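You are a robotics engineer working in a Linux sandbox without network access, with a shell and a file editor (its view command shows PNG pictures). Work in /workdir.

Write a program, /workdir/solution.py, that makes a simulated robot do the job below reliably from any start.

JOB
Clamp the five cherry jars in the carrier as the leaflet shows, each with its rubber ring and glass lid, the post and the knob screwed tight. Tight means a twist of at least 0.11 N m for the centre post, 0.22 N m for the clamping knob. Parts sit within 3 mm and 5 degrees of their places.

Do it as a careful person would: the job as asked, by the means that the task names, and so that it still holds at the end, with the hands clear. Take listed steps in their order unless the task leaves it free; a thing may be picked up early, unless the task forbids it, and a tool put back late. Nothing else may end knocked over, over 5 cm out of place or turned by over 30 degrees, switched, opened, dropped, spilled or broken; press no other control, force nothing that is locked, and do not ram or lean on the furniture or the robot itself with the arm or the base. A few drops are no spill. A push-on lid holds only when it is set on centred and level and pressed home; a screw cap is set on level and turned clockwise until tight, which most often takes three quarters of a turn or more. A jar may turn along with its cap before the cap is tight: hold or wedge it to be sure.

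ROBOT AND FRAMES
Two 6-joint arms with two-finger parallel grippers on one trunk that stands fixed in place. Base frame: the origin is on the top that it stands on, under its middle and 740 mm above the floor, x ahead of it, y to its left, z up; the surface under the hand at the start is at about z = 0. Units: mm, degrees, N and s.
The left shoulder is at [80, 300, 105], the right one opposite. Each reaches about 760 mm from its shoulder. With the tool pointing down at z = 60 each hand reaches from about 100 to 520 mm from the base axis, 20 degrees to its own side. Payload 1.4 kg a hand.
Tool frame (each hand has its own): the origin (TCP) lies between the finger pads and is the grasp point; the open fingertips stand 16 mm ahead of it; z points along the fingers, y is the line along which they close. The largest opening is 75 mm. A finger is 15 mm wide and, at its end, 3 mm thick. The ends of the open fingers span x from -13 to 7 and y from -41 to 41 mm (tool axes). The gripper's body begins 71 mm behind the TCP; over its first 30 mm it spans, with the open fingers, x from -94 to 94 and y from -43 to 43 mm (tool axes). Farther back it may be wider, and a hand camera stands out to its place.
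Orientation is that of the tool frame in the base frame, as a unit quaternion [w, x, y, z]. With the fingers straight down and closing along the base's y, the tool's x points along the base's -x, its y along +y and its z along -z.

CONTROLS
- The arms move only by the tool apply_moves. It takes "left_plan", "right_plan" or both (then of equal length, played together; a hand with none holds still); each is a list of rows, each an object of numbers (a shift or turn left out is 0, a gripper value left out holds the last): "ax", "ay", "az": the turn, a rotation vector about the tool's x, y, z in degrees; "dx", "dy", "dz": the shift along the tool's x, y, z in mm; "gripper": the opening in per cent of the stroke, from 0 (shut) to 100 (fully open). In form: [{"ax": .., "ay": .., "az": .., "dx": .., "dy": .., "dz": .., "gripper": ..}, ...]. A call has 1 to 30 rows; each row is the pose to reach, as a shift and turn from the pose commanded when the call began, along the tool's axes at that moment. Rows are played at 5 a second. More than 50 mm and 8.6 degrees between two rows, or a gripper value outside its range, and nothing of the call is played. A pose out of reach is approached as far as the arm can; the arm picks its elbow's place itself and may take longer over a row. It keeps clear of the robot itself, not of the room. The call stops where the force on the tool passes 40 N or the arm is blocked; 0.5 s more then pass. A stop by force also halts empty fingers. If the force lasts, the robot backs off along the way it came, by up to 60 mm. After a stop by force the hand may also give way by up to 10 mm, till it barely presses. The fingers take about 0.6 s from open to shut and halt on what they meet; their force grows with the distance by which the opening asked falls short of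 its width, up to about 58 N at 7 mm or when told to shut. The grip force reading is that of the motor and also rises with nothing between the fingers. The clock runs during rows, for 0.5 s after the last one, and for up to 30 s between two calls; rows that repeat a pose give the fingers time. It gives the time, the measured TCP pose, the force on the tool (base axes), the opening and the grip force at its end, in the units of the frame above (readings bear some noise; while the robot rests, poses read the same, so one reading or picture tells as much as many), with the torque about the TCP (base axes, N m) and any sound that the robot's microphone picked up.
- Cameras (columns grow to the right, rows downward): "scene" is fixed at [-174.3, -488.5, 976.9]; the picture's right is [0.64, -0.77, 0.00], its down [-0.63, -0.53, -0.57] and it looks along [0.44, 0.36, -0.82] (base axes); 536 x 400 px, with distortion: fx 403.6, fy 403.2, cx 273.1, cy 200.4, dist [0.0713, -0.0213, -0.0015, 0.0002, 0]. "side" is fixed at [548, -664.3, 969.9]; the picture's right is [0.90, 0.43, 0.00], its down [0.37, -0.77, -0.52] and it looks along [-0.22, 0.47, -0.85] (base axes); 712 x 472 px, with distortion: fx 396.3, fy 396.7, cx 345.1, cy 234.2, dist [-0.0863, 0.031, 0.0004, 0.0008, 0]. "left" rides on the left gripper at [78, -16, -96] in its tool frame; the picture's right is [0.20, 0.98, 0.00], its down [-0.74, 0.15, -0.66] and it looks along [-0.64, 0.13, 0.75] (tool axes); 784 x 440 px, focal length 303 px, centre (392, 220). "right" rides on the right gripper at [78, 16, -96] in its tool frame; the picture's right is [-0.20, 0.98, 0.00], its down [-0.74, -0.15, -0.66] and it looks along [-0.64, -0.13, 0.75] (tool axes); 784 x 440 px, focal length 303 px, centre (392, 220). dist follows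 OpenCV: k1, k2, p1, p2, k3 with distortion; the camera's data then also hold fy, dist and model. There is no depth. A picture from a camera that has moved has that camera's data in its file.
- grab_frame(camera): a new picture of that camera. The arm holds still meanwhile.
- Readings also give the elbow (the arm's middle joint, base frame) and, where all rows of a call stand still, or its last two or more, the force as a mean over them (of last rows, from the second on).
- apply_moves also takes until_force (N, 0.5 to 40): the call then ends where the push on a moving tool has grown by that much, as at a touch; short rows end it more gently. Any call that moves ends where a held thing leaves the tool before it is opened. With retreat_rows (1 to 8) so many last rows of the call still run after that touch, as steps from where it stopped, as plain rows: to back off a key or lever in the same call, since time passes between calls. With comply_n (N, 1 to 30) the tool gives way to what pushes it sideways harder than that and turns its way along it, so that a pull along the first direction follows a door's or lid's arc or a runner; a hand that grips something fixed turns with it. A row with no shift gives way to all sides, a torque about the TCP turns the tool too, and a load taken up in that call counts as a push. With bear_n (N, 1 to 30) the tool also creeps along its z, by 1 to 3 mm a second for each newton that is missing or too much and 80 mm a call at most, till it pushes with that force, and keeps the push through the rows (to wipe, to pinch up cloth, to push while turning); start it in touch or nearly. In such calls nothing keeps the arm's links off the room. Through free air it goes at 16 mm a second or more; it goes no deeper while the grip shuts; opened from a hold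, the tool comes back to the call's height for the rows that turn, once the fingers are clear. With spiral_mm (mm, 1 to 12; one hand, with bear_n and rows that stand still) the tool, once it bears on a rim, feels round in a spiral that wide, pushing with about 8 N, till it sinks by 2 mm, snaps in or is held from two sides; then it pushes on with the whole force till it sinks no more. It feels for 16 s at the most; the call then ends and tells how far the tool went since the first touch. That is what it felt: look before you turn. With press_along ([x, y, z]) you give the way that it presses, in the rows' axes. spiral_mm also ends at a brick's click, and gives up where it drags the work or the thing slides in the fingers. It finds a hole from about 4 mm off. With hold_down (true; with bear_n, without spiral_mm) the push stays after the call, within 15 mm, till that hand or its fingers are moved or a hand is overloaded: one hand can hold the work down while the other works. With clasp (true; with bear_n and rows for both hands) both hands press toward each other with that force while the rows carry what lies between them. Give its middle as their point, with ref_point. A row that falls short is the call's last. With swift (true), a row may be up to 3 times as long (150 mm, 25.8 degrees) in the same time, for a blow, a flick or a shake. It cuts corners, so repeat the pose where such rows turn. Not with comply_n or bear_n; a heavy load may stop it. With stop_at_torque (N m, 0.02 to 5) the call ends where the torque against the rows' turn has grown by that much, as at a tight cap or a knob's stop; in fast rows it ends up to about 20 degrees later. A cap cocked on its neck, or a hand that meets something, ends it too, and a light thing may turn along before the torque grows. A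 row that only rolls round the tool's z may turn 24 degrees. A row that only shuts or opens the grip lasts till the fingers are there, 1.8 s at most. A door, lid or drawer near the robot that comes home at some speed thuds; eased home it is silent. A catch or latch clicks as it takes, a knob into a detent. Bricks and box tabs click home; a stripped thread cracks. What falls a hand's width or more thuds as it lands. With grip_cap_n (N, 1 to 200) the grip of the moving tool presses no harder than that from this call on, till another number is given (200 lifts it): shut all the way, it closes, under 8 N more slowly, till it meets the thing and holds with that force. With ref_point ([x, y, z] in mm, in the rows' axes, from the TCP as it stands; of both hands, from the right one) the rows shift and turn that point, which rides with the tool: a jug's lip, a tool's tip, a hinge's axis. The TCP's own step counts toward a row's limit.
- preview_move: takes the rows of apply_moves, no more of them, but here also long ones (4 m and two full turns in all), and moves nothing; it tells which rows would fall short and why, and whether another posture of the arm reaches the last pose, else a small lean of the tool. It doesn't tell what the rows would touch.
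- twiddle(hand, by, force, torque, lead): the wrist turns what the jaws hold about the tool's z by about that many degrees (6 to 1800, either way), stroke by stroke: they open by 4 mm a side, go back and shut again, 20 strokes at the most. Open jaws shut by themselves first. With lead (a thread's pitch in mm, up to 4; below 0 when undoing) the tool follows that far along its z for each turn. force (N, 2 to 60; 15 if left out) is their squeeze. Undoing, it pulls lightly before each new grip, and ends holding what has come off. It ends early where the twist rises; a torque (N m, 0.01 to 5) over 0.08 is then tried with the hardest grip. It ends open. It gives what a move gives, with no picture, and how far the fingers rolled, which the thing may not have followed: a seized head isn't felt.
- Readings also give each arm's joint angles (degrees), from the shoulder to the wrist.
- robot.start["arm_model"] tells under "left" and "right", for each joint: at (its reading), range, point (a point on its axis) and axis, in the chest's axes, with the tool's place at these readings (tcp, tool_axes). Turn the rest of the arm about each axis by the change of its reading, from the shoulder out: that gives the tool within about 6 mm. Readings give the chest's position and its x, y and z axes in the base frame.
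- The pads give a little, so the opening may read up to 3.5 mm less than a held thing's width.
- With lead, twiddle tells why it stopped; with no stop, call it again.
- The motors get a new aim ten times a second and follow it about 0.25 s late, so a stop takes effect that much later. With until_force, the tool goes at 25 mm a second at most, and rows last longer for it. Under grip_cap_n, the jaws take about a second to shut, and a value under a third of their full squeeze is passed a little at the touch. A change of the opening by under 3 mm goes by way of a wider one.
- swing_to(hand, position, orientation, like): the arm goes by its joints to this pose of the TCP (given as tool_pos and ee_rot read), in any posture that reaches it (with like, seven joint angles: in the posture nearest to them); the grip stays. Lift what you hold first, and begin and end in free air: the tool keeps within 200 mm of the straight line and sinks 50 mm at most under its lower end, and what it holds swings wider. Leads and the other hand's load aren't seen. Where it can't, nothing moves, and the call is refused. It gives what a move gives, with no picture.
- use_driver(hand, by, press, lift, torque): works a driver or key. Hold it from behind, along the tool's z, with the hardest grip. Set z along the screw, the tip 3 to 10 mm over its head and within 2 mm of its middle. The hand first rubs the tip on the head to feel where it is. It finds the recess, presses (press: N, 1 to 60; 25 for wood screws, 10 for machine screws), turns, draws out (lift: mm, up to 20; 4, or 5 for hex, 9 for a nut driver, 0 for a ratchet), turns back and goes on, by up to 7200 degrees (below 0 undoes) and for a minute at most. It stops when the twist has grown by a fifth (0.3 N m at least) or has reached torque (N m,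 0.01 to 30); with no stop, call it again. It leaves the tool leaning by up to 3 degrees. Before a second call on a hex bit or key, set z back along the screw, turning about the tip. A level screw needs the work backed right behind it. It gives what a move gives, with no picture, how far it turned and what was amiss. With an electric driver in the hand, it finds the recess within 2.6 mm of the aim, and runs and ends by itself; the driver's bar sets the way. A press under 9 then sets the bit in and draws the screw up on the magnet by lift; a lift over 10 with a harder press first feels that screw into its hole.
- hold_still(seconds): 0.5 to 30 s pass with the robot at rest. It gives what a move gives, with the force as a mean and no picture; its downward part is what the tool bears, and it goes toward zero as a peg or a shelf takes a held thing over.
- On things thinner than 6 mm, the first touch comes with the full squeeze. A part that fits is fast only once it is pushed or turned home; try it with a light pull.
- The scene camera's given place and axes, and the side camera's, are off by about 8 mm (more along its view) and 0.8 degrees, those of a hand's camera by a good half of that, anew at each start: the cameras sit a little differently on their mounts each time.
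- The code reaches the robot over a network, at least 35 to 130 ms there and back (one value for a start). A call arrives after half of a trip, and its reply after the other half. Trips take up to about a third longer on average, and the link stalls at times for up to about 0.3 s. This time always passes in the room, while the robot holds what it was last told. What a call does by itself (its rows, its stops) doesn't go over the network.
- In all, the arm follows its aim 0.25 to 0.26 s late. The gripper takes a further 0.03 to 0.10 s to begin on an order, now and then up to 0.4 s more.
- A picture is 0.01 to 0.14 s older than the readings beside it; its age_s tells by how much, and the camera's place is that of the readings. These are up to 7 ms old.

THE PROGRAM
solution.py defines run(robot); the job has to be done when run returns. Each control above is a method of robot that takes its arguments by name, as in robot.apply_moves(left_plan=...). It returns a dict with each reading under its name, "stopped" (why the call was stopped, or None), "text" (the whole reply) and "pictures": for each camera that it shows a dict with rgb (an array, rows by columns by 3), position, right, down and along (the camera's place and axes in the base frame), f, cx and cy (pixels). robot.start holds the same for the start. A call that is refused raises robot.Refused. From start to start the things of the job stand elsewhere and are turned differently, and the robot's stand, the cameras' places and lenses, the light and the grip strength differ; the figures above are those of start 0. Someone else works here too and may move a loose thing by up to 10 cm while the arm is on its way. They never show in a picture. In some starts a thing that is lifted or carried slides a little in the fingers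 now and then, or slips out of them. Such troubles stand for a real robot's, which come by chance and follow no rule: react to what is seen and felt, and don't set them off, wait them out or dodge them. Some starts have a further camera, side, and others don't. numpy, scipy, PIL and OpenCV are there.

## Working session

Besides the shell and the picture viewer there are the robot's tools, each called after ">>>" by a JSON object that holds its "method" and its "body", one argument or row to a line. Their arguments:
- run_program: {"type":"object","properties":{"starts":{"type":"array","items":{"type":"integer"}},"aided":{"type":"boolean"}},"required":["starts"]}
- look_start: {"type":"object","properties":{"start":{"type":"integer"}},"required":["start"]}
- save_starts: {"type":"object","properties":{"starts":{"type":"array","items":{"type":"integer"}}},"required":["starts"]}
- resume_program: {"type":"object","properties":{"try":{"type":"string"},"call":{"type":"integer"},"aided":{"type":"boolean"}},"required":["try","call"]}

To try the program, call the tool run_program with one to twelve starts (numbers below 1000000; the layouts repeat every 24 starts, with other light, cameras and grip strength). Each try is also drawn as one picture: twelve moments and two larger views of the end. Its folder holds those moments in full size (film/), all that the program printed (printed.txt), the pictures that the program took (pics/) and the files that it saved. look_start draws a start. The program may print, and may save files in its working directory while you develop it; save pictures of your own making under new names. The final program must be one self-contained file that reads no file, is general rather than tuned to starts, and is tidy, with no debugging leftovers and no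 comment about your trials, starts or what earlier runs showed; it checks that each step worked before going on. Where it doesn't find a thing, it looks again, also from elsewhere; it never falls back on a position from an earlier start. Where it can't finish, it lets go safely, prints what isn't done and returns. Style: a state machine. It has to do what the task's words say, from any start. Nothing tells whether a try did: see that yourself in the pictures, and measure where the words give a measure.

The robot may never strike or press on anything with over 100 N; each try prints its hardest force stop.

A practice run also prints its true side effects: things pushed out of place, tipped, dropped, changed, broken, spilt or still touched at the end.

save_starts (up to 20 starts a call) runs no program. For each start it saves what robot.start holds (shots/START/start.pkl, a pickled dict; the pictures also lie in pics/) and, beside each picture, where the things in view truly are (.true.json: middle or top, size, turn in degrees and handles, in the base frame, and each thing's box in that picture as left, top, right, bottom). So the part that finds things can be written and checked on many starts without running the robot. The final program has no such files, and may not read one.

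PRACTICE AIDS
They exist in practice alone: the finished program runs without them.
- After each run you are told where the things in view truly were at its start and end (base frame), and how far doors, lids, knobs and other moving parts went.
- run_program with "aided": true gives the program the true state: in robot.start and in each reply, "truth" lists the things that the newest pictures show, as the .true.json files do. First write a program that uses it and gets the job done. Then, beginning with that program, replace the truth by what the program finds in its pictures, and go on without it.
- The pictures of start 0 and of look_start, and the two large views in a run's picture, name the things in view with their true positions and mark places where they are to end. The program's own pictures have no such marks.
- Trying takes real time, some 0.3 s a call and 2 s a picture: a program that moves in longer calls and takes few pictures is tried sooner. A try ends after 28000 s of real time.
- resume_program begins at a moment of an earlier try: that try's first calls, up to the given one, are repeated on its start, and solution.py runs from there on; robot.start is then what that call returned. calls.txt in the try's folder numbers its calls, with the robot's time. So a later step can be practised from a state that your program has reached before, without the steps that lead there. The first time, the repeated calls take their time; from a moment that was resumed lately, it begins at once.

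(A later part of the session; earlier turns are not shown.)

```bash
cd /workdir; cat src/a_kin.py src/b_solids.py dev/dims.py
```

```text
"""Clamp five cherry jars in their carrier: post, jars, rings, lids, star, washer, knob.

Units are mm and degrees; poses are 4x4 matrices in the base frame unless said otherwise.
"""
from enum import Enum
from typing import NamedTuple

import cv2
import numpy as np
from scipy.sparse.csgraph import dijkstra
from scipy.spatial.transform import Rotation

# ---------------------------------------------------------------- poses

UP = np.array([0., 0., 1.])
X, Y, Z = 0, 1, 2


def turn(axis, angle):
    """Pose (or stack of poses) that turns about a coordinate axis."""
    a = np.radians(angle)
    i, j = (axis + 1) % 3, (axis + 2) % 3
    T = np.tile(np.eye(4), np.shape(a) + (1, 1))
    T[..., i, i] = T[..., j, j] = np.cos(a)
    T[..., j, i] = np.sin(a)
    T[..., i, j] = -np.sin(a)
    return T


def shift(x=0., y=0., z=0.):
    """Pose (or stack of poses) that shifts."""
    p = np.stack(np.broadcast_arrays(x, y, z), -1)
    T = np.tile(np.eye(4), p.shape[:-1] + (1, 1))
    T[..., :3, 3] = p
    return T


def pose_of(v):
    """Pose from a shift and a rotation vector."""
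    T = shift(*v[:3])
    T[:3, :3] = cv2.Rodrigues(np.radians(np.asarray(v[3:], float)))[0]
    return T


def vector_of(T):
    """Shift and rotation vector of a pose."""
    return np.concatenate([T[..., :3, 3], Rotation.from_matrix(T[..., :3, :3]).as_rotvec(degrees=True)], -1)


def inv(T):
    return np.linalg.inv(T)


def apply(T, points):
    return points @ np.swapaxes(T[..., :3, :3], -1, -2) + T[..., None, :3, 3]


def nudged(T, v):
    """Pose T shifted and turned about its own origin by v, in the outer axes."""
    out = pose_of(np.r_[0, 0, 0, v[3:]]) @ T
    out[:3, 3] = T[:3, 3] + v[:3]
    return out


def difference(A, B):
    """The v for which nudged(B, v) is A."""
    v = vector_of(A @ inv(B))
    v[..., :3] = A[..., :3, 3] - B[..., :3, 3]
    return v


def adjoint(T):
    """Matrix that takes a small step in T's axes into the outer axes."""
    A = np.kron(np.eye(2), T[:3, :3])
    A[:3, 3:] = np.radians(np.cross(T[:3, 3], T[:3, :3].T).T)
    return A


def norm(v):
    return np.linalg.norm(v, axis=-1)


def wrap(angle, period=360.):
    return (angle + period / 2) % period - period / 2


def polar(radius, angle):
    return radius * np.array([np.cos(np.radians(angle)), np.sin(np.radians(angle))])


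def bearing(v):
    return np.degrees(np.arctan2(v[..., 1], v[..., 0]))


def yaw_of(T):
    return bearing(T[..., :3, 0])


def tilt_of(T):
    return np.degrees(np.arccos(np.clip(T[..., 2, 2], -1, 1)))


def upright(p, yaw=0.):
    return shift(*p) @ turn(Z, yaw)


# ---------------------------------------------------------------- arm kinematics

SIDE = {"left": 1, "right": -1}
OTHER = {"left": "right", "right": "left"}
DOWN = turn(Y, 180)
WRIST_TO_TCP = np.array([44., 0., 166.3])
UPPER_ARM, FOREARM, WRIST_LINK = 264., np.array([245., 60.]), 74.
Q_LOW = np.array([-140., -85., 8., -88., -88., -118.])
Q_HIGH = np.array([140., 115., 172., 88., 88., 118.])
CAMERA = pose_of([78.2, 16.2, -96.5, -29.501, -36.25, 96.817])


def base_of(hand):
    return np.array([60., 300. * SIDE[hand], 105.])


def joints_of(hand, reading):
    """The six joint angles, signed as for the right arm."""
    m = -SIDE[hand]
    return np.array([m * reading[0], reading[1], reading[3], reading[4], m * (reading[5] - 90), m * reading[6]])


def links(hand, q):
    """Frames of the six joints and of the tool."""
    q = np.asarray(q, float)
    frames = [shift(*base_of(hand)) @ turn(Z, q[..., 0])]
    frames.append(frames[-1] @ shift(20) @ turn(Y, q[..., 1]))
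    frames.append(frames[-1] @ shift(z=UPPER_ARM) @ turn(Y, q[..., 2] - 90))
    frames.append(frames[-1] @ shift(FOREARM[0], 0, FOREARM[1]) @ turn(Y, q[..., 3] - 90))
    frames.append(frames[-1] @ shift(z=-WRIST_LINK) @ turn(X, -q[..., 4]))
    frames.append(frames[-1] @ turn(Z, -q[..., 5]))
    frames.append(frames[-1] @ DOWN @ shift(*WRIST_TO_TCP))
    return frames


def forward(hand, q):
    return links(hand, q)[-1]


def inverse(hand, T):
    """Joint angles for a tool pose (or a stack of them); NaN where it is too far."""
    w = T[..., :3, 3] - T[..., :3, :3] @ WRIST_TO_TCP - base_of(hand)
    q1 = bearing(w)
    M = turn(Z, -q1) @ T @ DOWN
    q5 = np.arcsin(np.clip(M[..., 1, 2], -1, 1))
    q6 = -np.arctan2(M[..., 1, 0], M[..., 1, 1])
    pitch = np.arctan2(M[..., 0, 2], M[..., 2, 2])
    out = np.hypot(w[..., 0], w[..., 1]) - 20 + WRIST_LINK * np.sin(pitch)
    up = w[..., 2] + WRIST_LINK * np.cos(pitch)
    fore = norm(FOREARM)
    c = (out ** 2 + up ** 2 - UPPER_ARM ** 2 - fore ** 2) / (2 * UPPER_ARM * fore)
    elbow = np.arccos(np.where(np.abs(c) < 1, c, np.nan))
    q2 = np.arctan2(out, up) - np.arctan2(fore * np.sin(elbow), UPPER_ARM + fore * np.cos(elbow))
    q3 = elbow + np.arctan2(FOREARM[1], FOREARM[0])
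    return np.degrees(np.stack([np.radians(q1), q2, q3, pitch + np.pi - q2 - q3, q5, q6], -1))


def joint_room(q):
    """Degrees to the nearest joint limit; a nearly stretched elbow counts as one."""
    room = np.minimum((q - Q_LOW).min(-1), (Q_HIGH - q).min(-1))
    return np.nan_to_num(np.minimum(room, q[..., 2] - 30), nan=-99.)


# ---------------------------------------------------------------- solids

class Tube:
    """Upright cylinder, with or without a bore."""

    def __init__(self, radius, bottom, top, bore=0., at=(0., 0.), step=2.5):
        self.radius, self.bottom, self.top, self.bore, self.step = radius, bottom, top, bore, step
        self.at = np.array([at[0], at[1], 0.])

    def hit(self, eye, rays):
        """Multiple of each ray at which it meets the solid; inf for a miss."""
        eye = eye - self.at
        down = np.where(np.abs(rays[:, 2]) < 1e-9, 1e-9, rays[:, 2])
        low, high = (self.bottom - eye[2]) / down, (self.top - eye[2]) / down
        flat = (rays[:, :2] ** 2).sum(1) + 1e-12
        mid = -(rays[:, :2] @ eye[:2]) / flat
        offset = mid ** 2 - eye[:2] @ eye[:2] / flat
        half = np.sqrt(np.maximum(offset + self.radius ** 2 / flat, 0))
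        enter = np.maximum(np.minimum(low, high), mid - half)
        leave = np.minimum(np.maximum(low, high), mid + half)
        half = np.sqrt(np.maximum(offset + self.bore ** 2 / flat, 0))
        enter = np.where(np.abs(enter - mid) < half, mid + half, enter)
        return np.where((enter < leave) & (enter > 0), enter, np.inf)

    def edges(self, eye):
        """Points and tangents of the rims and of the sides as seen from eye."""
        points, tangents = [], []
        for radius in (self.radius, self.bore):
            count = max(int(2 * np.pi * radius / self.step), 20) if radius else 0
            x, y = polar(1, np.linspace(1, 361, count, endpoint=False))
            for z in (self.bottom, self.top):
                points.append(np.c_[radius * x, radius * y, np.full(count, z)])
                tangents.append(np.c_[-y, x, 0 * x])
        eye = eye - self.at
        half = np.degrees(np.arccos(min(self.radius / (norm(eye[:2]) + 1e-9), 1)))
        for angle in (bearing(eye) - half, bearing(eye) + half):
            foot = polar(self.radius, angle)
            side = segment([*foot, self.bottom], [*foot, self.top], self.step)
            points.append(side[0])
            tangents.append(side[1])
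        return np.vstack(points) + self.at, np.vstack(tangents)


class Glass(Tube):
    """A cylinder that has edges but hides nothing."""

    def hit(self, eye, rays):
        return np.full(len(rays), np.inf)


class Filling(Tube):
    """A cylinder behind glass, of which only the silhouette shows."""


class Prism:
    """Upright prism on a convex, anticlockwise polygon."""

    def __init__(self, corners, bottom, top, step=2.5):
        corners = np.array(corners, float)
        sides = np.roll(corners, -1, 0) - corners
        self.normals = np.vstack([np.c_[sides[:, 1], -sides[:, 0], 0 * sides[:, 0]] / norm(sides)[:, None], UP, -UP])
        self.offsets = np.r_[(self.normals[:-2, :2] * corners).sum(1), top, -bottom]
        lines = [segment([*a, z0], [*b, z1], step) for a, side in zip(corners, sides)
                 for b, z0, z1 in ((a + side, bottom, bottom), (a + side, top, top), (a, bottom, top))]
        self.lines = tuple(np.vstack(part) for part in zip(*lines))

    def hit(self, eye, rays):
        slope = rays @ self.normals.T
        slope = np.where(np.abs(slope) < 1e-9, 1e-9, slope)
        cut = (self.offsets - self.normals @ eye) / slope
        enter, leave = np.where(slope < 0, cut, -np.inf).max(1), np.where(slope > 0, cut, np.inf).min(1)
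        return np.where((enter < leave) & (enter > 0), enter, np.inf)

    def edges(self, eye):
        return self.lines


def segment(a, b, step):
    """Evenly spaced points between a and b, and their tangents."""
    a, b = np.array(a, float), np.array(b, float)
    count = max(int(norm(b - a) / step), 1)
    return a + np.outer((np.arange(count) + .5) / count, b - a), np.tile((b - a) / norm(b - a), (count, 1))


def bar(start, end, width, angle=0.):
    """Corners of a rectangle that runs outward in the direction angle."""
    along, across = polar(1, angle), polar(width / 2, angle + 90)
    return [start * along - across, end * along - across, end * along + across, start * along + across]


def first_hit(solids, eye, rays):
    return np.min([solid.hit(eye, rays) for solid in solids], 0)
DIM=dict(cR=103,cz=8.,cP=66,cri=29,cro=32.1,ch=22,sr=3.7,sz=14.2,
 jr=25.6,jz0=4,jz1=61.2,jn=19.5,jz2=70,gr=28,gz=65,gn=22.4,gh=72.5, lr=28.5,lh2=13, rr=28.5,ri=23,rh=3,rt=37.5,rw=11.7,
 hr=14.05,hh=24,hb=4.5,aw=13.8,az0=4.3,az1=6.7,pR=66,pr=11.8,ph=6.8,pz=1.5, wr=12,wh=10,wb=4.1, kr=18.2,kz=12.7,kh=24,kn=10.7,
 br=27.8,bh=7,b2=20,b2h=24,bb=11.7, xr=10.5,xh=79,tr=3.65,th=123.7)
def shapes(D):
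    g=type('D',(),D); five=np.arange(5)*72
    return dict(
     carrier=[Tube(g.cR,0,g.cz,step=5)]+[Tube(g.cro,g.cz,g.ch,g.cri,polar(g.cP,a),4) for a in five]+[Tube(g.sr,g.cz,g.sz)],
     jar=[Filling(g.jr,g.jz0,g.jz1),Filling(g.jn,g.jz1,g.jz2),Glass(g.gr,0,g.gz),Glass(g.gn,g.gz,g.gh)],
     lid=[Tube(g.lr,0,g.lh2)],
     ring=[Tube(g.rr,0,g.rh,g.ri),Prism(bar(g.rr-2,g.rt,g.rw),0,g.rh,1.5)],
     star=[Tube(g.hr,g.az0,g.hh,g.hb)]+[Prism(bar(10,g.pR,g.aw,a),g.az0,g.az1,5) for a in five]+[Tube(g.pr,g.pz,g.ph,0,polar(g.pR,a),3) for a in five],
     washer=[Tube(g.wr,0,g.wh,g.wb,step=1.5)],
     knob=[Tube(g.kr,g.kz,g.kh,step=2),Tube(g.kn,0,g.kz,step=2)],
     stand=[Tube(g.br,0,g.bh),Tube(g.b2,g.bh,g.b2h,g.bb)],
     post=[Prism([polar(g.xr,a) for a in np.arange(6)*60],0,g.xh),Tube(g.tr,g.xh,g.th,step=2)])
SOLIDS=shapes(DIM)
POCKET_RADIUS=DIM['cP']; RACK_HEIGHT=16.
PERIOD=dict(carrier=72,ring=360,star=72,post=60,lid=0,jar=0,washer=0,knob=0,stand=0,leaflet=360)
COUNT=dict(carrier=1,ring=5,star=1,post=1,lid=5,jar=5,washer=1,knob=1,stand=1,leaflet=1)
RADIUS=dict(carrier=104,ring=29,star=78,post=10,lid=28.5,jar=28,washer=12,knob=18.5,stand=28,leaflet=250)
HEIGHT=dict(carrier=22,ring=3,star=24,post=135,lid=13,jar=75,washer=10,knob=23,stand=28,leaflet=2)
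TRICKY=dict(post=4,jar=2,stand=2,knob=1.5,washer=1.5,leaflet=2)
FIVE = np.arange(5) * 72.
COLUMNS = {"carrier": [(0, 0, 103, 8), (0, 0, 4, 14.5)] + [(*polar(POCKET_RADIUS, a), 32.5, 22) for a in FIVE],
           "jar": [(0, 0, 28, 66), (0, 0, 22.5, 75)],
           "ring": [(0, 0, 28.5, 3), (32, 0, 7.5, 3)],
           "lid": [(0, 0, 28.5, 13)],
           "star": [(0, 0, 14, 24)] + [(*polar(r, a), width, 7) for a in FIVE for r, width in ((24, 7), (36, 7), (48, 7), (66, 11.5))],
           "washer": [(0, 0, 12, 10)],
           "knob": [(0, 0, 18.5, 24)],
           "stand": [(0, 0, 28, 7), (0, 0, 20, 24)],
           "post": [(0, 0, 10.5, 79), (0, 0, 5, 124)]}
VAGUE=dict(jar=2,stand=2,lid=1.5,post=1.5,knob=1.5,star=1.3)
```

```bash
cd /workdir; cat src/d_picture.py src/e_belief.py
```

```text
# ---------------------------------------------------------------- pictures and outline fitting

FOCAL, CENTRE, SIZE = 303.2, np.array([391.5, 219.5]), np.array([784, 440])
MIRROR = np.diag([1., -1., 1., 1.])


def project(points):
    return points[..., :2] / np.maximum(points[..., 2:], 1) * FOCAL + CENTRE


def rays_of(pixels):
    return np.c_[(pixels - CENTRE) / FOCAL, np.ones(len(pixels))]


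def sample(image, pixels):
    pixels = pixels.astype(np.float32)
    return cv2.remap(image, pixels[..., 0], pixels[..., 1], cv2.INTER_LINEAR)


def blurred(image, sigma):
    return cv2.GaussianBlur(image, (0, 0), sigma)


def ramp(x, zero, one):
    return np.clip((x - zero) / (one - zero), 0, 1)


# How much a pixel looks like each kind, from its log redness, blueness and lightness against the table's.
COLOURS = {
    "ring": lambda red, blue, light: ramp(red, .25, .85) * ramp(blue, -.1, -.28),
    "jar": lambda red, blue, light: ramp(red, .04, .36) * ramp(light, -.15, -.6) * ramp(blue, -.24, -.13),
    "lid": lambda red, blue, light: ramp(red, -.01, -.27) * ramp(blue, .25, .08),
    "star": lambda red, blue, light: ramp(blue, .05, .68),
    "washer": lambda red, blue, light: ramp(blue, -.07, -.48) * ramp(red, .5, .35),
    "knob": lambda red, blue, light: ramp(light, -.5, -1.7) * ramp(np.abs(red), .45, .28) * ramp(blue, .4, .2),
    "stand": lambda red, blue, light: ramp(red, .03, .19) * ramp(red, .45, .3) * ramp(blue, 0, -.1) * ramp(blue, -.45, -.3),
}


class Picture:
    """A hand camera's picture, with the maps that outlines are matched against."""

    def __init__(self, rgb, table_tint=None):
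        self.smooth = blurred(rgb.astype(np.float32), .7)
        log = np.log(self.smooth + 6)
        red, blue, light = log[..., 0] - log[..., 1], log[..., 2] - log[..., 1], log.mean(2)
        bright = light > np.percentile(light, 40)
        self.tint = np.array([np.median(red[bright]), np.median(blue[bright])])
        tint = self.tint if table_tint is None else table_tint.astype(np.float32)
        self.colour = red - tint[0], blue - tint[1], light - np.median(light[bright])
        self.hidden = np.zeros(light.shape, bool)
        root = blurred(np.log(self.smooth + 40), .6)
        gx, gy = cv2.Scharr(root, -1, 1, 0) / 32, cv2.Scharr(root, -1, 0, 1) / 32
        energy = (gx ** 2 + gy ** 2).mean(2)
        floor = 5 * np.percentile(energy, 35) + 3e-5
        self.maps = {("edges", 0): np.dstack([(gx ** 2 - gy ** 2).mean(2), 2 * (gx * gy).mean(2)])
                     / (energy + floor)[..., None]}

    def map(self, kind, blur=0):
        """Likeness to a kind's colour, or for "edges" the doubled direction of the edges."""
        if (kind, blur) not in self.maps:
            self.maps[kind, blur] = blurred(self.map(kind), blur) if blur else COLOURS[kind](*self.colour)
        return self.maps[kind, blur]

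    def shows(self, points):
        """Which points (camera frame) lie in the picture and beside the fingers."""
        pixels = project(points)
        inside = (points[:, 2] > 20) & (np.abs(pixels - CENTRE) < SIZE / 2 - 5).all(1)
        column, row = np.clip(pixels, 0, SIZE - 1).astype(int).T
        return inside & ~self.hidden[row, column]


class Outline:
    """The visible edge points of a kind at pose T in the camera frame; others are (kind, pose) that may hide it."""

    def __init__(self, picture, kind, T, others=()):
        self.picture, self.kind, self.T = picture, kind, T
        solids, eye = SOLIDS[kind], inv(T)[:3, 3]
        edges = [solid.edges(eye) for solid in solids]
        points, tangents = (np.vstack(part) for part in zip(*edges))
        veiled = np.repeat([isinstance(solid, Filling) for solid in solids], [len(edge[0]) for edge in edges])
        index = np.flatnonzero(first_hit(solids, eye, points - eye) > 1 - .6 / norm(points - eye))
        whole = len(index)
        index = index[picture.shows(apply(T, points[index]))]
        for other, pose in others:
            rays = apply(T, points[index]) @ pose[:3, :3]
            index = index[first_hit(SOLIDS[other], inv(pose)[:3, 3], rays) > 1]
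        self.share = len(index) / max(whole, 1)
        pixels = project(apply(T, points[index]))
        along = project(apply(T, points[index] + .1 * tangents[index])) - pixels
        normals = along[:, ::-1] * [1, -1] / (norm(along)[:, None] + 1e-9)
        behind, ahead = (np.isfinite(first_hit(solids, eye, rays_of(pixels + k * normals) @ T[:3, :3])) for k in (-.4, .4))
        normals[ahead & ~behind] *= -1
        keep = (behind != ahead) | ~veiled[index]
        self.index, self.points, self.pixels, self.normals = index[keep], points[index[keep]], pixels[keep], normals[keep]
        self.coloured = (behind != ahead)[keep] & (kind in COLOURS)

    def moved(self, steps, every=1):
        """Pixels of the points under each of several small steps (shift and turn in the thing's axes)."""
        points = self.points[::every]
        return project(apply(self.T, points + steps[:, None, :3] + np.cross(np.radians(steps[:, None, 3:]), points)))

    def support(self, pixels, blur, every=1):
        """How well the picture bears out the outline at these pixels: (edge, colour) between 0 and 1."""
        normals, coloured = self.normals[::every], self.coloured[::every]
        doubled = np.c_[normals[:, 0] ** 2 - normals[:, 1] ** 2, 2 * normals.prod(1)]
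        edge = (sample(self.picture.map("edges", blur), pixels) * doubled).sum(2).mean(1)
        if not coloured.any():
            return edge, edge
        likeness, reach = self.picture.map(self.kind, blur), max(blur, 2.) * normals[coloured]
        pixels = pixels[:, coloured]
        return edge, (sample(likeness, pixels - reach) - sample(likeness, pixels + reach)).mean(1)

    def offsets(self, reach):
        """Distance along each normal to the picture's edge, and whether there is one."""
        steps = np.arange(-reach - 2, reach + 2.01, .5)
        line = self.pixels[:, None] + steps[:, None] * self.normals[:, None]
        along = (self.normals[:, ::-1] * [1, -1])[:, None]
        profile = sum(sample(self.picture.smooth, line + k * along) for k in (-1, 0, 1)) / 3
        slope = norm(profile[:, 2:] - profile[:, :-2])
        before, here, after = slope[:, 2:-4], slope[:, 3:-3], slope[:, 4:-2]
        merit = np.sqrt(here) * (here >= before) * (here >= after) * (here > 4) * np.exp(-.5 * (steps[4:-4] / reach) ** 2)
        if self.coloured.any():
            likeness = sample(self.picture.map(self.kind), line)
            fall = likeness[:, :-8] - likeness[:, 8:] + likeness[:, 2:-6] - likeness[:, 6:-2]
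            merit = np.where(self.coloured[:, None], merit * np.where(fall > .25, fall, 0), merit)
        best = np.arange(len(merit)), merit.argmax(1)
        bend = np.minimum(before[best] - 2 * here[best] + after[best], -1e-6)
        return steps[4:-4][best[1]] + .25 * np.clip((before[best] - after[best]) / bend, -2, 2), merit[best] > 0

    def jacobian(self):
        """Pixels that each point moves along its normal for a small step."""
        depth = apply(self.T, self.points)[:, 2:]
        push = np.c_[self.normals * FOCAL, -((self.pixels - CENTRE) * self.normals).sum(1)] / depth @ self.T[:3, :3]
        return np.c_[push, np.radians(np.cross(self.points, push))]


def root_of(covariance):
    values, vectors = np.linalg.eigh(covariance)
    return vectors * np.sqrt(np.maximum(values, 0))


def search(outline, root):
    """Coarse to fine sampling for the best step; steps are root @ (standard normal draws)."""
    rng = np.random.default_rng(0)
    every = len(outline.points) // 120 + 1
    mean, spread = np.zeros(6), 1.3 * np.eye(6)
    for _ in range(9):
        draws = mean + rng.normal(size=(300, 6)) @ spread.T
        pixels = outline.moved(draws @ root.T, every)
        scatter = np.sqrt(pixels.var(0).mean())
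        if scatter < .6:
            break
        blur = int(2 ** np.clip(np.round(np.log2(scatter / 2.5)), 0, 3))
        edge, colour = outline.support(pixels, blur, every)
        elite = draws[np.argsort(.002 * norm(draws) ** 2 - edge - colour)[:16]]
        mean = (elite[:4].mean(0) + elite.mean(0)) / 2
        spread = root_of(.8 * np.cov(elite.T) + .12 * spread @ spread.T)
    return root @ mean


class Fit:
    """Pose of a kind in a picture, from a guess T and its covariance in the thing's axes.

    step leads from T to the pose found; information and pull state what the picture alone says about the step.
    """

    EDGE_NOISE, COMMON_NOISE = .5, np.array([.2, .2, .3])

    def __init__(self, picture, kind, T, covariance, others=()):
        self.edge = self.colour = self.quality = self.surprise = self.agreement = 0.
        self.outline = Outline(picture, kind, T, others)
        if not self.in_view:
            return
        root = root_of(covariance)
        self.step = search(self.outline, root)
        for reach in (3., 2.5, 2., 1.5, 1.5):
            self.outline = Outline(picture, kind, T @ pose_of(self.step), others)
            if not self.in_view:
                return
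            self.refine(root, reach)
        self.edge, self.colour = (score[0] for score in self.outline.support(self.outline.pixels[None], 0))
        self.quality = min(self.edge, self.colour)

    @property
    def in_view(self):
        return len(self.outline.points) > 20 and self.outline.share > .2

    @property
    def good(self):
        return self.edge > .45 and self.colour > .1 and self.agreement > .3 and self.surprise < 10 * self.agreement

    @property
    def absent(self):
        return self.outline.share > .6 and len(self.outline.points) > 20 and min(self.edge / .4, self.colour / .07) < 1

    def refine(self, root, reach):
        """One robust Gauss-Newton step; a common shift and swell of the outline are allowed for."""
        outline = self.outline
        offsets, found = outline.offsets(reach)
        own = outline.jacobian()
        vague = VAGUE.get(outline.kind, 1)
        J = np.c_[own, np.c_[outline.normals, outline.coloured] * self.COMMON_NOISE * vague]
        wanted, miss = offsets + own @ self.step, offsets
        spacing = np.median(norm(np.diff(outline.pixels, axis=0)))
        for _ in range(3):
            weight = found * min(spacing / 5, 1) / (vague * self.EDGE_NOISE * (1 + (miss / (.6 * reach)) ** 2)) ** 2
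            H, g = J.T @ (J * weight[:, None]), J.T @ (weight * wanted)
            common = np.linalg.inv(H[6:, 6:] + np.eye(3))
            self.information = H[:6, :6] - H[:6, 6:] @ common @ H[6:, :6]
            self.pull = g[:6] - H[:6, 6:] @ common @ g[6:]
            draw = np.linalg.solve(np.eye(6) + root.T @ self.information @ root, root.T @ self.pull)
            self.step = root @ draw
            miss = wanted - J @ np.r_[self.step, common @ (g[6:] - H[6:, :6] @ self.step)]
        self.surprise = norm(draw)
        self.agreement = np.mean(found & (np.abs(miss) < .7))


# ---------------------------------------------------------------- the hand's own fingers in its camera

FINGER_RIM = np.array([[5.29, 24.3, -59.53], [6.79, 22.54, -48.18], [6.62, 7.36, -11.44], [6.45, 2.75, 15.26],
                       [6.94, -.05, 15.62], [-4.44, -.04, 15.76], [-17.15, 0., 1.76], [-40.16, 1.53, -23.67],
                       [-50.96, 2.27, -35.73]])
FINGER_ROOT = np.array([[7, 0, -72], [7, 25, -72], [-94, 0, -60], [-94, 25, -60], [-70, 0, -48]])
PALM = np.array([[x, y, z] for x in (-94, 9) for y in (-62, 62) for z in (-66, -90)])


def nominal_mount(hand):
    return CAMERA if hand == "right" else MIRROR @ CAMERA @ np.diag([-1., 1., 1., 1.])


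def finger_mask(mount, gap):
    """The pixels that the hand covers in its own camera."""
    mask = np.zeros(SIZE[::-1], np.uint8)
    finger = np.vstack([FINGER_RIM, FINGER_ROOT]) + [0, gap / 2, 0]
    for part in (finger[2:8], finger[[0, 1, 2, 7, 8, 9, 10, 11, 12, 13]], PALM):
        for side in (1, -1):
            pixels = project(apply(inv(mount), part * [1, side, 1]))
            cv2.fillConvexPoly(mask, cv2.convexHull(np.round(pixels).astype(np.int32)), 1)
    return cv2.dilate(mask, np.ones((9, 9), np.uint8)) > 0


def find_mount(hand, pictures, gap):
    """Where the camera truly sits on the hand, from the outline of the open fingers."""
    grey = np.mean([np.log(picture.smooth.mean(2) + 20) for picture in pictures], 0)
    rim = FINGER_RIM + [0, gap / 2, 0]
    lines = [segment(*(rim[i:i + 2] * [1, side, 1])[::side], 2.2) for side in (1, -1) for i in range(1, len(rim) - 1)]
    points, tangents = (np.vstack(part) for part in zip(*lines))

    def pixels(mounts, along=0.):
        return project(apply(inv(mounts), points + along * tangents))

    nominal = nominal_mount(hand)
    along = pixels(nominal, .01) - pixels(nominal)
    normals = along[:, ::-1] * [-1, 1] / norm(along)[:, None]
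    mounts = shift(*np.reshape(np.meshgrid(*[np.arange(-16, 16.1, 1.5)] * 3), (3, -1))) @ nominal
    soft, at = blurred(grey, 1.5), pixels(mounts)
    contrast = (sample(soft, at + 3 * normals) - sample(soft, at - 3 * normals)).mean(1)
    error = difference(mounts[contrast.argmax()], nominal)
    prior = np.diag(1 / np.array([6, 6, 6, .35, .35, .35]) ** 2)
    for reach in (6, 4, 3, 2, 2, 2):
        at = pixels(nudged(nominal, error))
        steps = np.arange(-reach - 1, reach + 1.01, .25)
        profile = np.exp(sample(grey, at[:, None] + steps[:, None] * normals[:, None]))
        slope = profile[:, 4:] - profile[:, :-4]
        peak = np.maximum(slope - .8 * slope.max(1, keepdims=True), 0) + 1e-9
        offsets = peak @ steps[2:-2] / peak.sum(1)
        J = np.stack([((pixels(nudged(nominal, error + .01 * d)) - at) * normals).sum(1) / .01 for d in np.eye(6)], 1)
        weight = (slope.max(1) > 12) / (.3 * (1 + (3 * offsets / reach) ** 2)) ** 2
        error += np.linalg.solve(J.T @ (J * weight[:, None]) + prior, J.T @ (weight * offsets) - prior @ error)
    return nudged(nominal, error)


# ---------------------------------------------------------------- what is believed about arms and things

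class Belief:
    """Kalman filter over small errors. Each owner has some slots and takes its corrections itself."""

    def __init__(self):
        self.covariance = np.zeros((0, 0))
        self.owners = []

    def enrol(self, owner, count):
        self.owners.append(owner)
        self.covariance = np.pad(self.covariance, (0, count))
        return np.arange(len(self.covariance) - count, len(self.covariance))

    def dismiss(self, owner):
        self.owners.remove(owner)
        self.covariance = np.delete(np.delete(self.covariance, owner.slots, 0), owner.slots, 1)
        for other in self.owners:
            other.slots = other.slots - len(owner.slots) * (other.slots[0] > owner.slots[0])

    def age(self, slots, keep, noise):
        """Keep so much of the old errors in these slots and add new ones."""
        self.covariance[slots] *= keep
        self.covariance[:, slots] *= keep
        self.covariance[np.ix_(slots, slots)] += noise

    def spread(self, A):
        return A @ self.covariance @ A.T

    def update(self, A, information, pull):
        cross = self.covariance @ A.T
        gain = cross @ np.linalg.inv(np.eye(len(A)) + information @ A @ cross)
        self.covariance -= gain @ information @ cross.T
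        self.covariance = (self.covariance + self.covariance.T) / 2
        correction = gain @ pull
        for owner in self.owners:
            owner.correct(correction[owner.slots])


class Arm:
    """Where a tool truly is, given its motors' readings."""

    # Joint zeros, joint gains, sag under weight, shift and tilt of the base, shift of the tool, and a passing rest.
    ZERO, GAIN, SAG, BASE, TOOL, REST = (slice(6 * i, 6 * i + 6) for i in range(6))
    MEAN = np.array([0, .45, .5, .5, 0, 0, 0, 0, 0, 0, -.3, 0, 0, 0, 0, 0, 0, 0,
                     3, 0, -.5, 0, -.9, 0, 0, 0, 0, 0, 0, 0, 0, 0, 0, 0, 0, 0])
    SIGMA = np.array([.6, .6, .7, 2.2, 2, 2.2, .15, .3, .3, .3, .3, .2, 0, .5, .5, 1, 1.5, 0,
                      12, 8, 2.5, .25, .4, 0, .7, .7, .9, .15, .15, .1, .7, .7, .7, .22, .22, .18])
    USUAL = np.array([0., 24.7, 75., 80., 0., 0.])

    def __init__(self, belief, hand):
        self.belief, self.hand, self.errors = belief, hand, self.MEAN.astype(float)
        self.slots = belief.enrol(self, len(self.MEAN))
        self.q, self.gap, self.held = self.USUAL, 75., None
        self.mount, self.tints = nominal_mount(hand), []
        self.usual_levers = self.levers(self.USUAL)
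        belief.age(self.slots, 0, np.diag(self.SIGMA ** 2))

    def trust_usual_posture(self):
        """The readings are about right for the TCP's place in the usual posture."""
        read = forward(self.hand, self.USUAL)
        A = (adjoint(shift(*-read[:3, 3])) @ self.jacobian(self.USUAL))[:3]
        self.belief.update(A, np.eye(3) / 2.5 ** 2, (read - self.true_pose(self.USUAL))[:3, 3] / 2.5 ** 2)

    def correct(self, correction):
        self.errors = self.errors + correction

    def axes(self, q):
        """Direction of each joint's axis, a point on it, and the tool's pose."""
        frames = links(self.hand, q)
        directions = [sign * frame[..., :3, axis] for frame, axis, sign
                      in zip(frames, (Z, Y, Y, Y, X, Z), (1, 1, 1, 1, -1, -1))]
        return np.stack(directions, -2), np.stack([frame[..., :3, 3] for frame in frames[:6]], -2), frames[6]

    def levers(self, q):
        """Lever of the hand's weight about each joint, in units of 300 mm."""
        directions, origins, tool = self.axes(q)
        return np.cross(apply(tool, np.array([[-40., 0., -90.]])) - origins, directions)[..., 2] / 300

    def terms(self, q):
        return np.ones_like(q), np.radians(q - self.USUAL), self.levers(q) - self.usual_levers

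    def joint_errors(self, q):
        return sum(term * self.errors[part] for term, part in zip(self.terms(q), (self.ZERO, self.GAIN, self.SAG)))

    def outer_errors(self):
        """Small poses before and after the chain of joints."""
        base = shift(*base_of(self.hand))
        return base @ pose_of(self.errors[self.BASE]) @ inv(base), pose_of(self.errors[self.TOOL] + self.errors[self.REST])

    def true_links(self, q):
        before, after = self.outer_errors()
        frames = [before @ frame for frame in links(self.hand, q + self.joint_errors(q))]
        return frames[:6] + [frames[6] @ after]

    def true_pose(self, q):
        return self.true_links(q)[6]

    def joints_for(self, T):
        """The readings at which the tool truly is at T."""
        before, after = self.outer_errors()
        q = inverse(self.hand, inv(before) @ T @ inv(after))
        return q - self.joint_errors(q - self.errors[self.ZERO])

    @property
    def pose(self):
        return self.true_pose(self.q)

    @property
    def camera(self):
        return self.pose @ self.mount

    def jacobian(self, q=None):
        q = self.q if q is None else q
        directions, origins, tool = self.axes(q)
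        turns = np.c_[np.radians(np.cross(origins, directions)), directions].T
        J = np.zeros((6, len(self.belief.covariance)))
        J[:, self.slots] = np.hstack([turns * term for term in self.terms(q)]
                                     + [adjoint(shift(*base_of(self.hand))), adjoint(tool), adjoint(tool)])
        return J

    def moved_to(self, q):
        keep = np.exp(-norm(q - self.q) / 20 - .02)
        self.errors[self.REST] *= keep
        self.belief.age(self.slots[self.REST], keep, np.diag((1 - keep ** 2) * self.SIGMA[self.REST] ** 2))
        self.q = q


class Thing:
    """A part or other object; its pose is kept in the frame of what carries it (None for the table)."""

    def __init__(self, belief, kind, pose, sigma, parent=None):
        self.belief, self.kind = belief, kind
        self.slots = belief.enrol(self, 6)
        self.credit, self.seen, self.placed = 0., False, False
        self.put(pose, sigma, parent)

    def put(self, local, sigma, parent=None):
        """Start afresh at a pose in the parent's frame; sigma is along the parent's axes."""
        self.local, self.parent = local, parent
        self.belief.age(self.slots, 0, self.noise(sigma))

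    def noise(self, sigma):
        A = np.kron(np.eye(2), self.local[:3, :3].T)
        return A @ np.diag(np.square(sigma)) @ A.T

    def loosen(self, sigma):
        self.belief.age(self.slots, 1, self.noise(sigma))

    def correct(self, correction):
        self.local = self.local @ pose_of(correction)

    @property
    def pose(self):
        return self.local if self.parent is None else self.parent.pose @ self.local

    @property
    def at(self):
        return self.pose[:3, 3]

    def jacobian(self):
        J = np.zeros((6, len(self.belief.covariance))) if self.parent is None else self.parent.jacobian()
        J[:, self.slots] += adjoint(self.pose)
        return J
```

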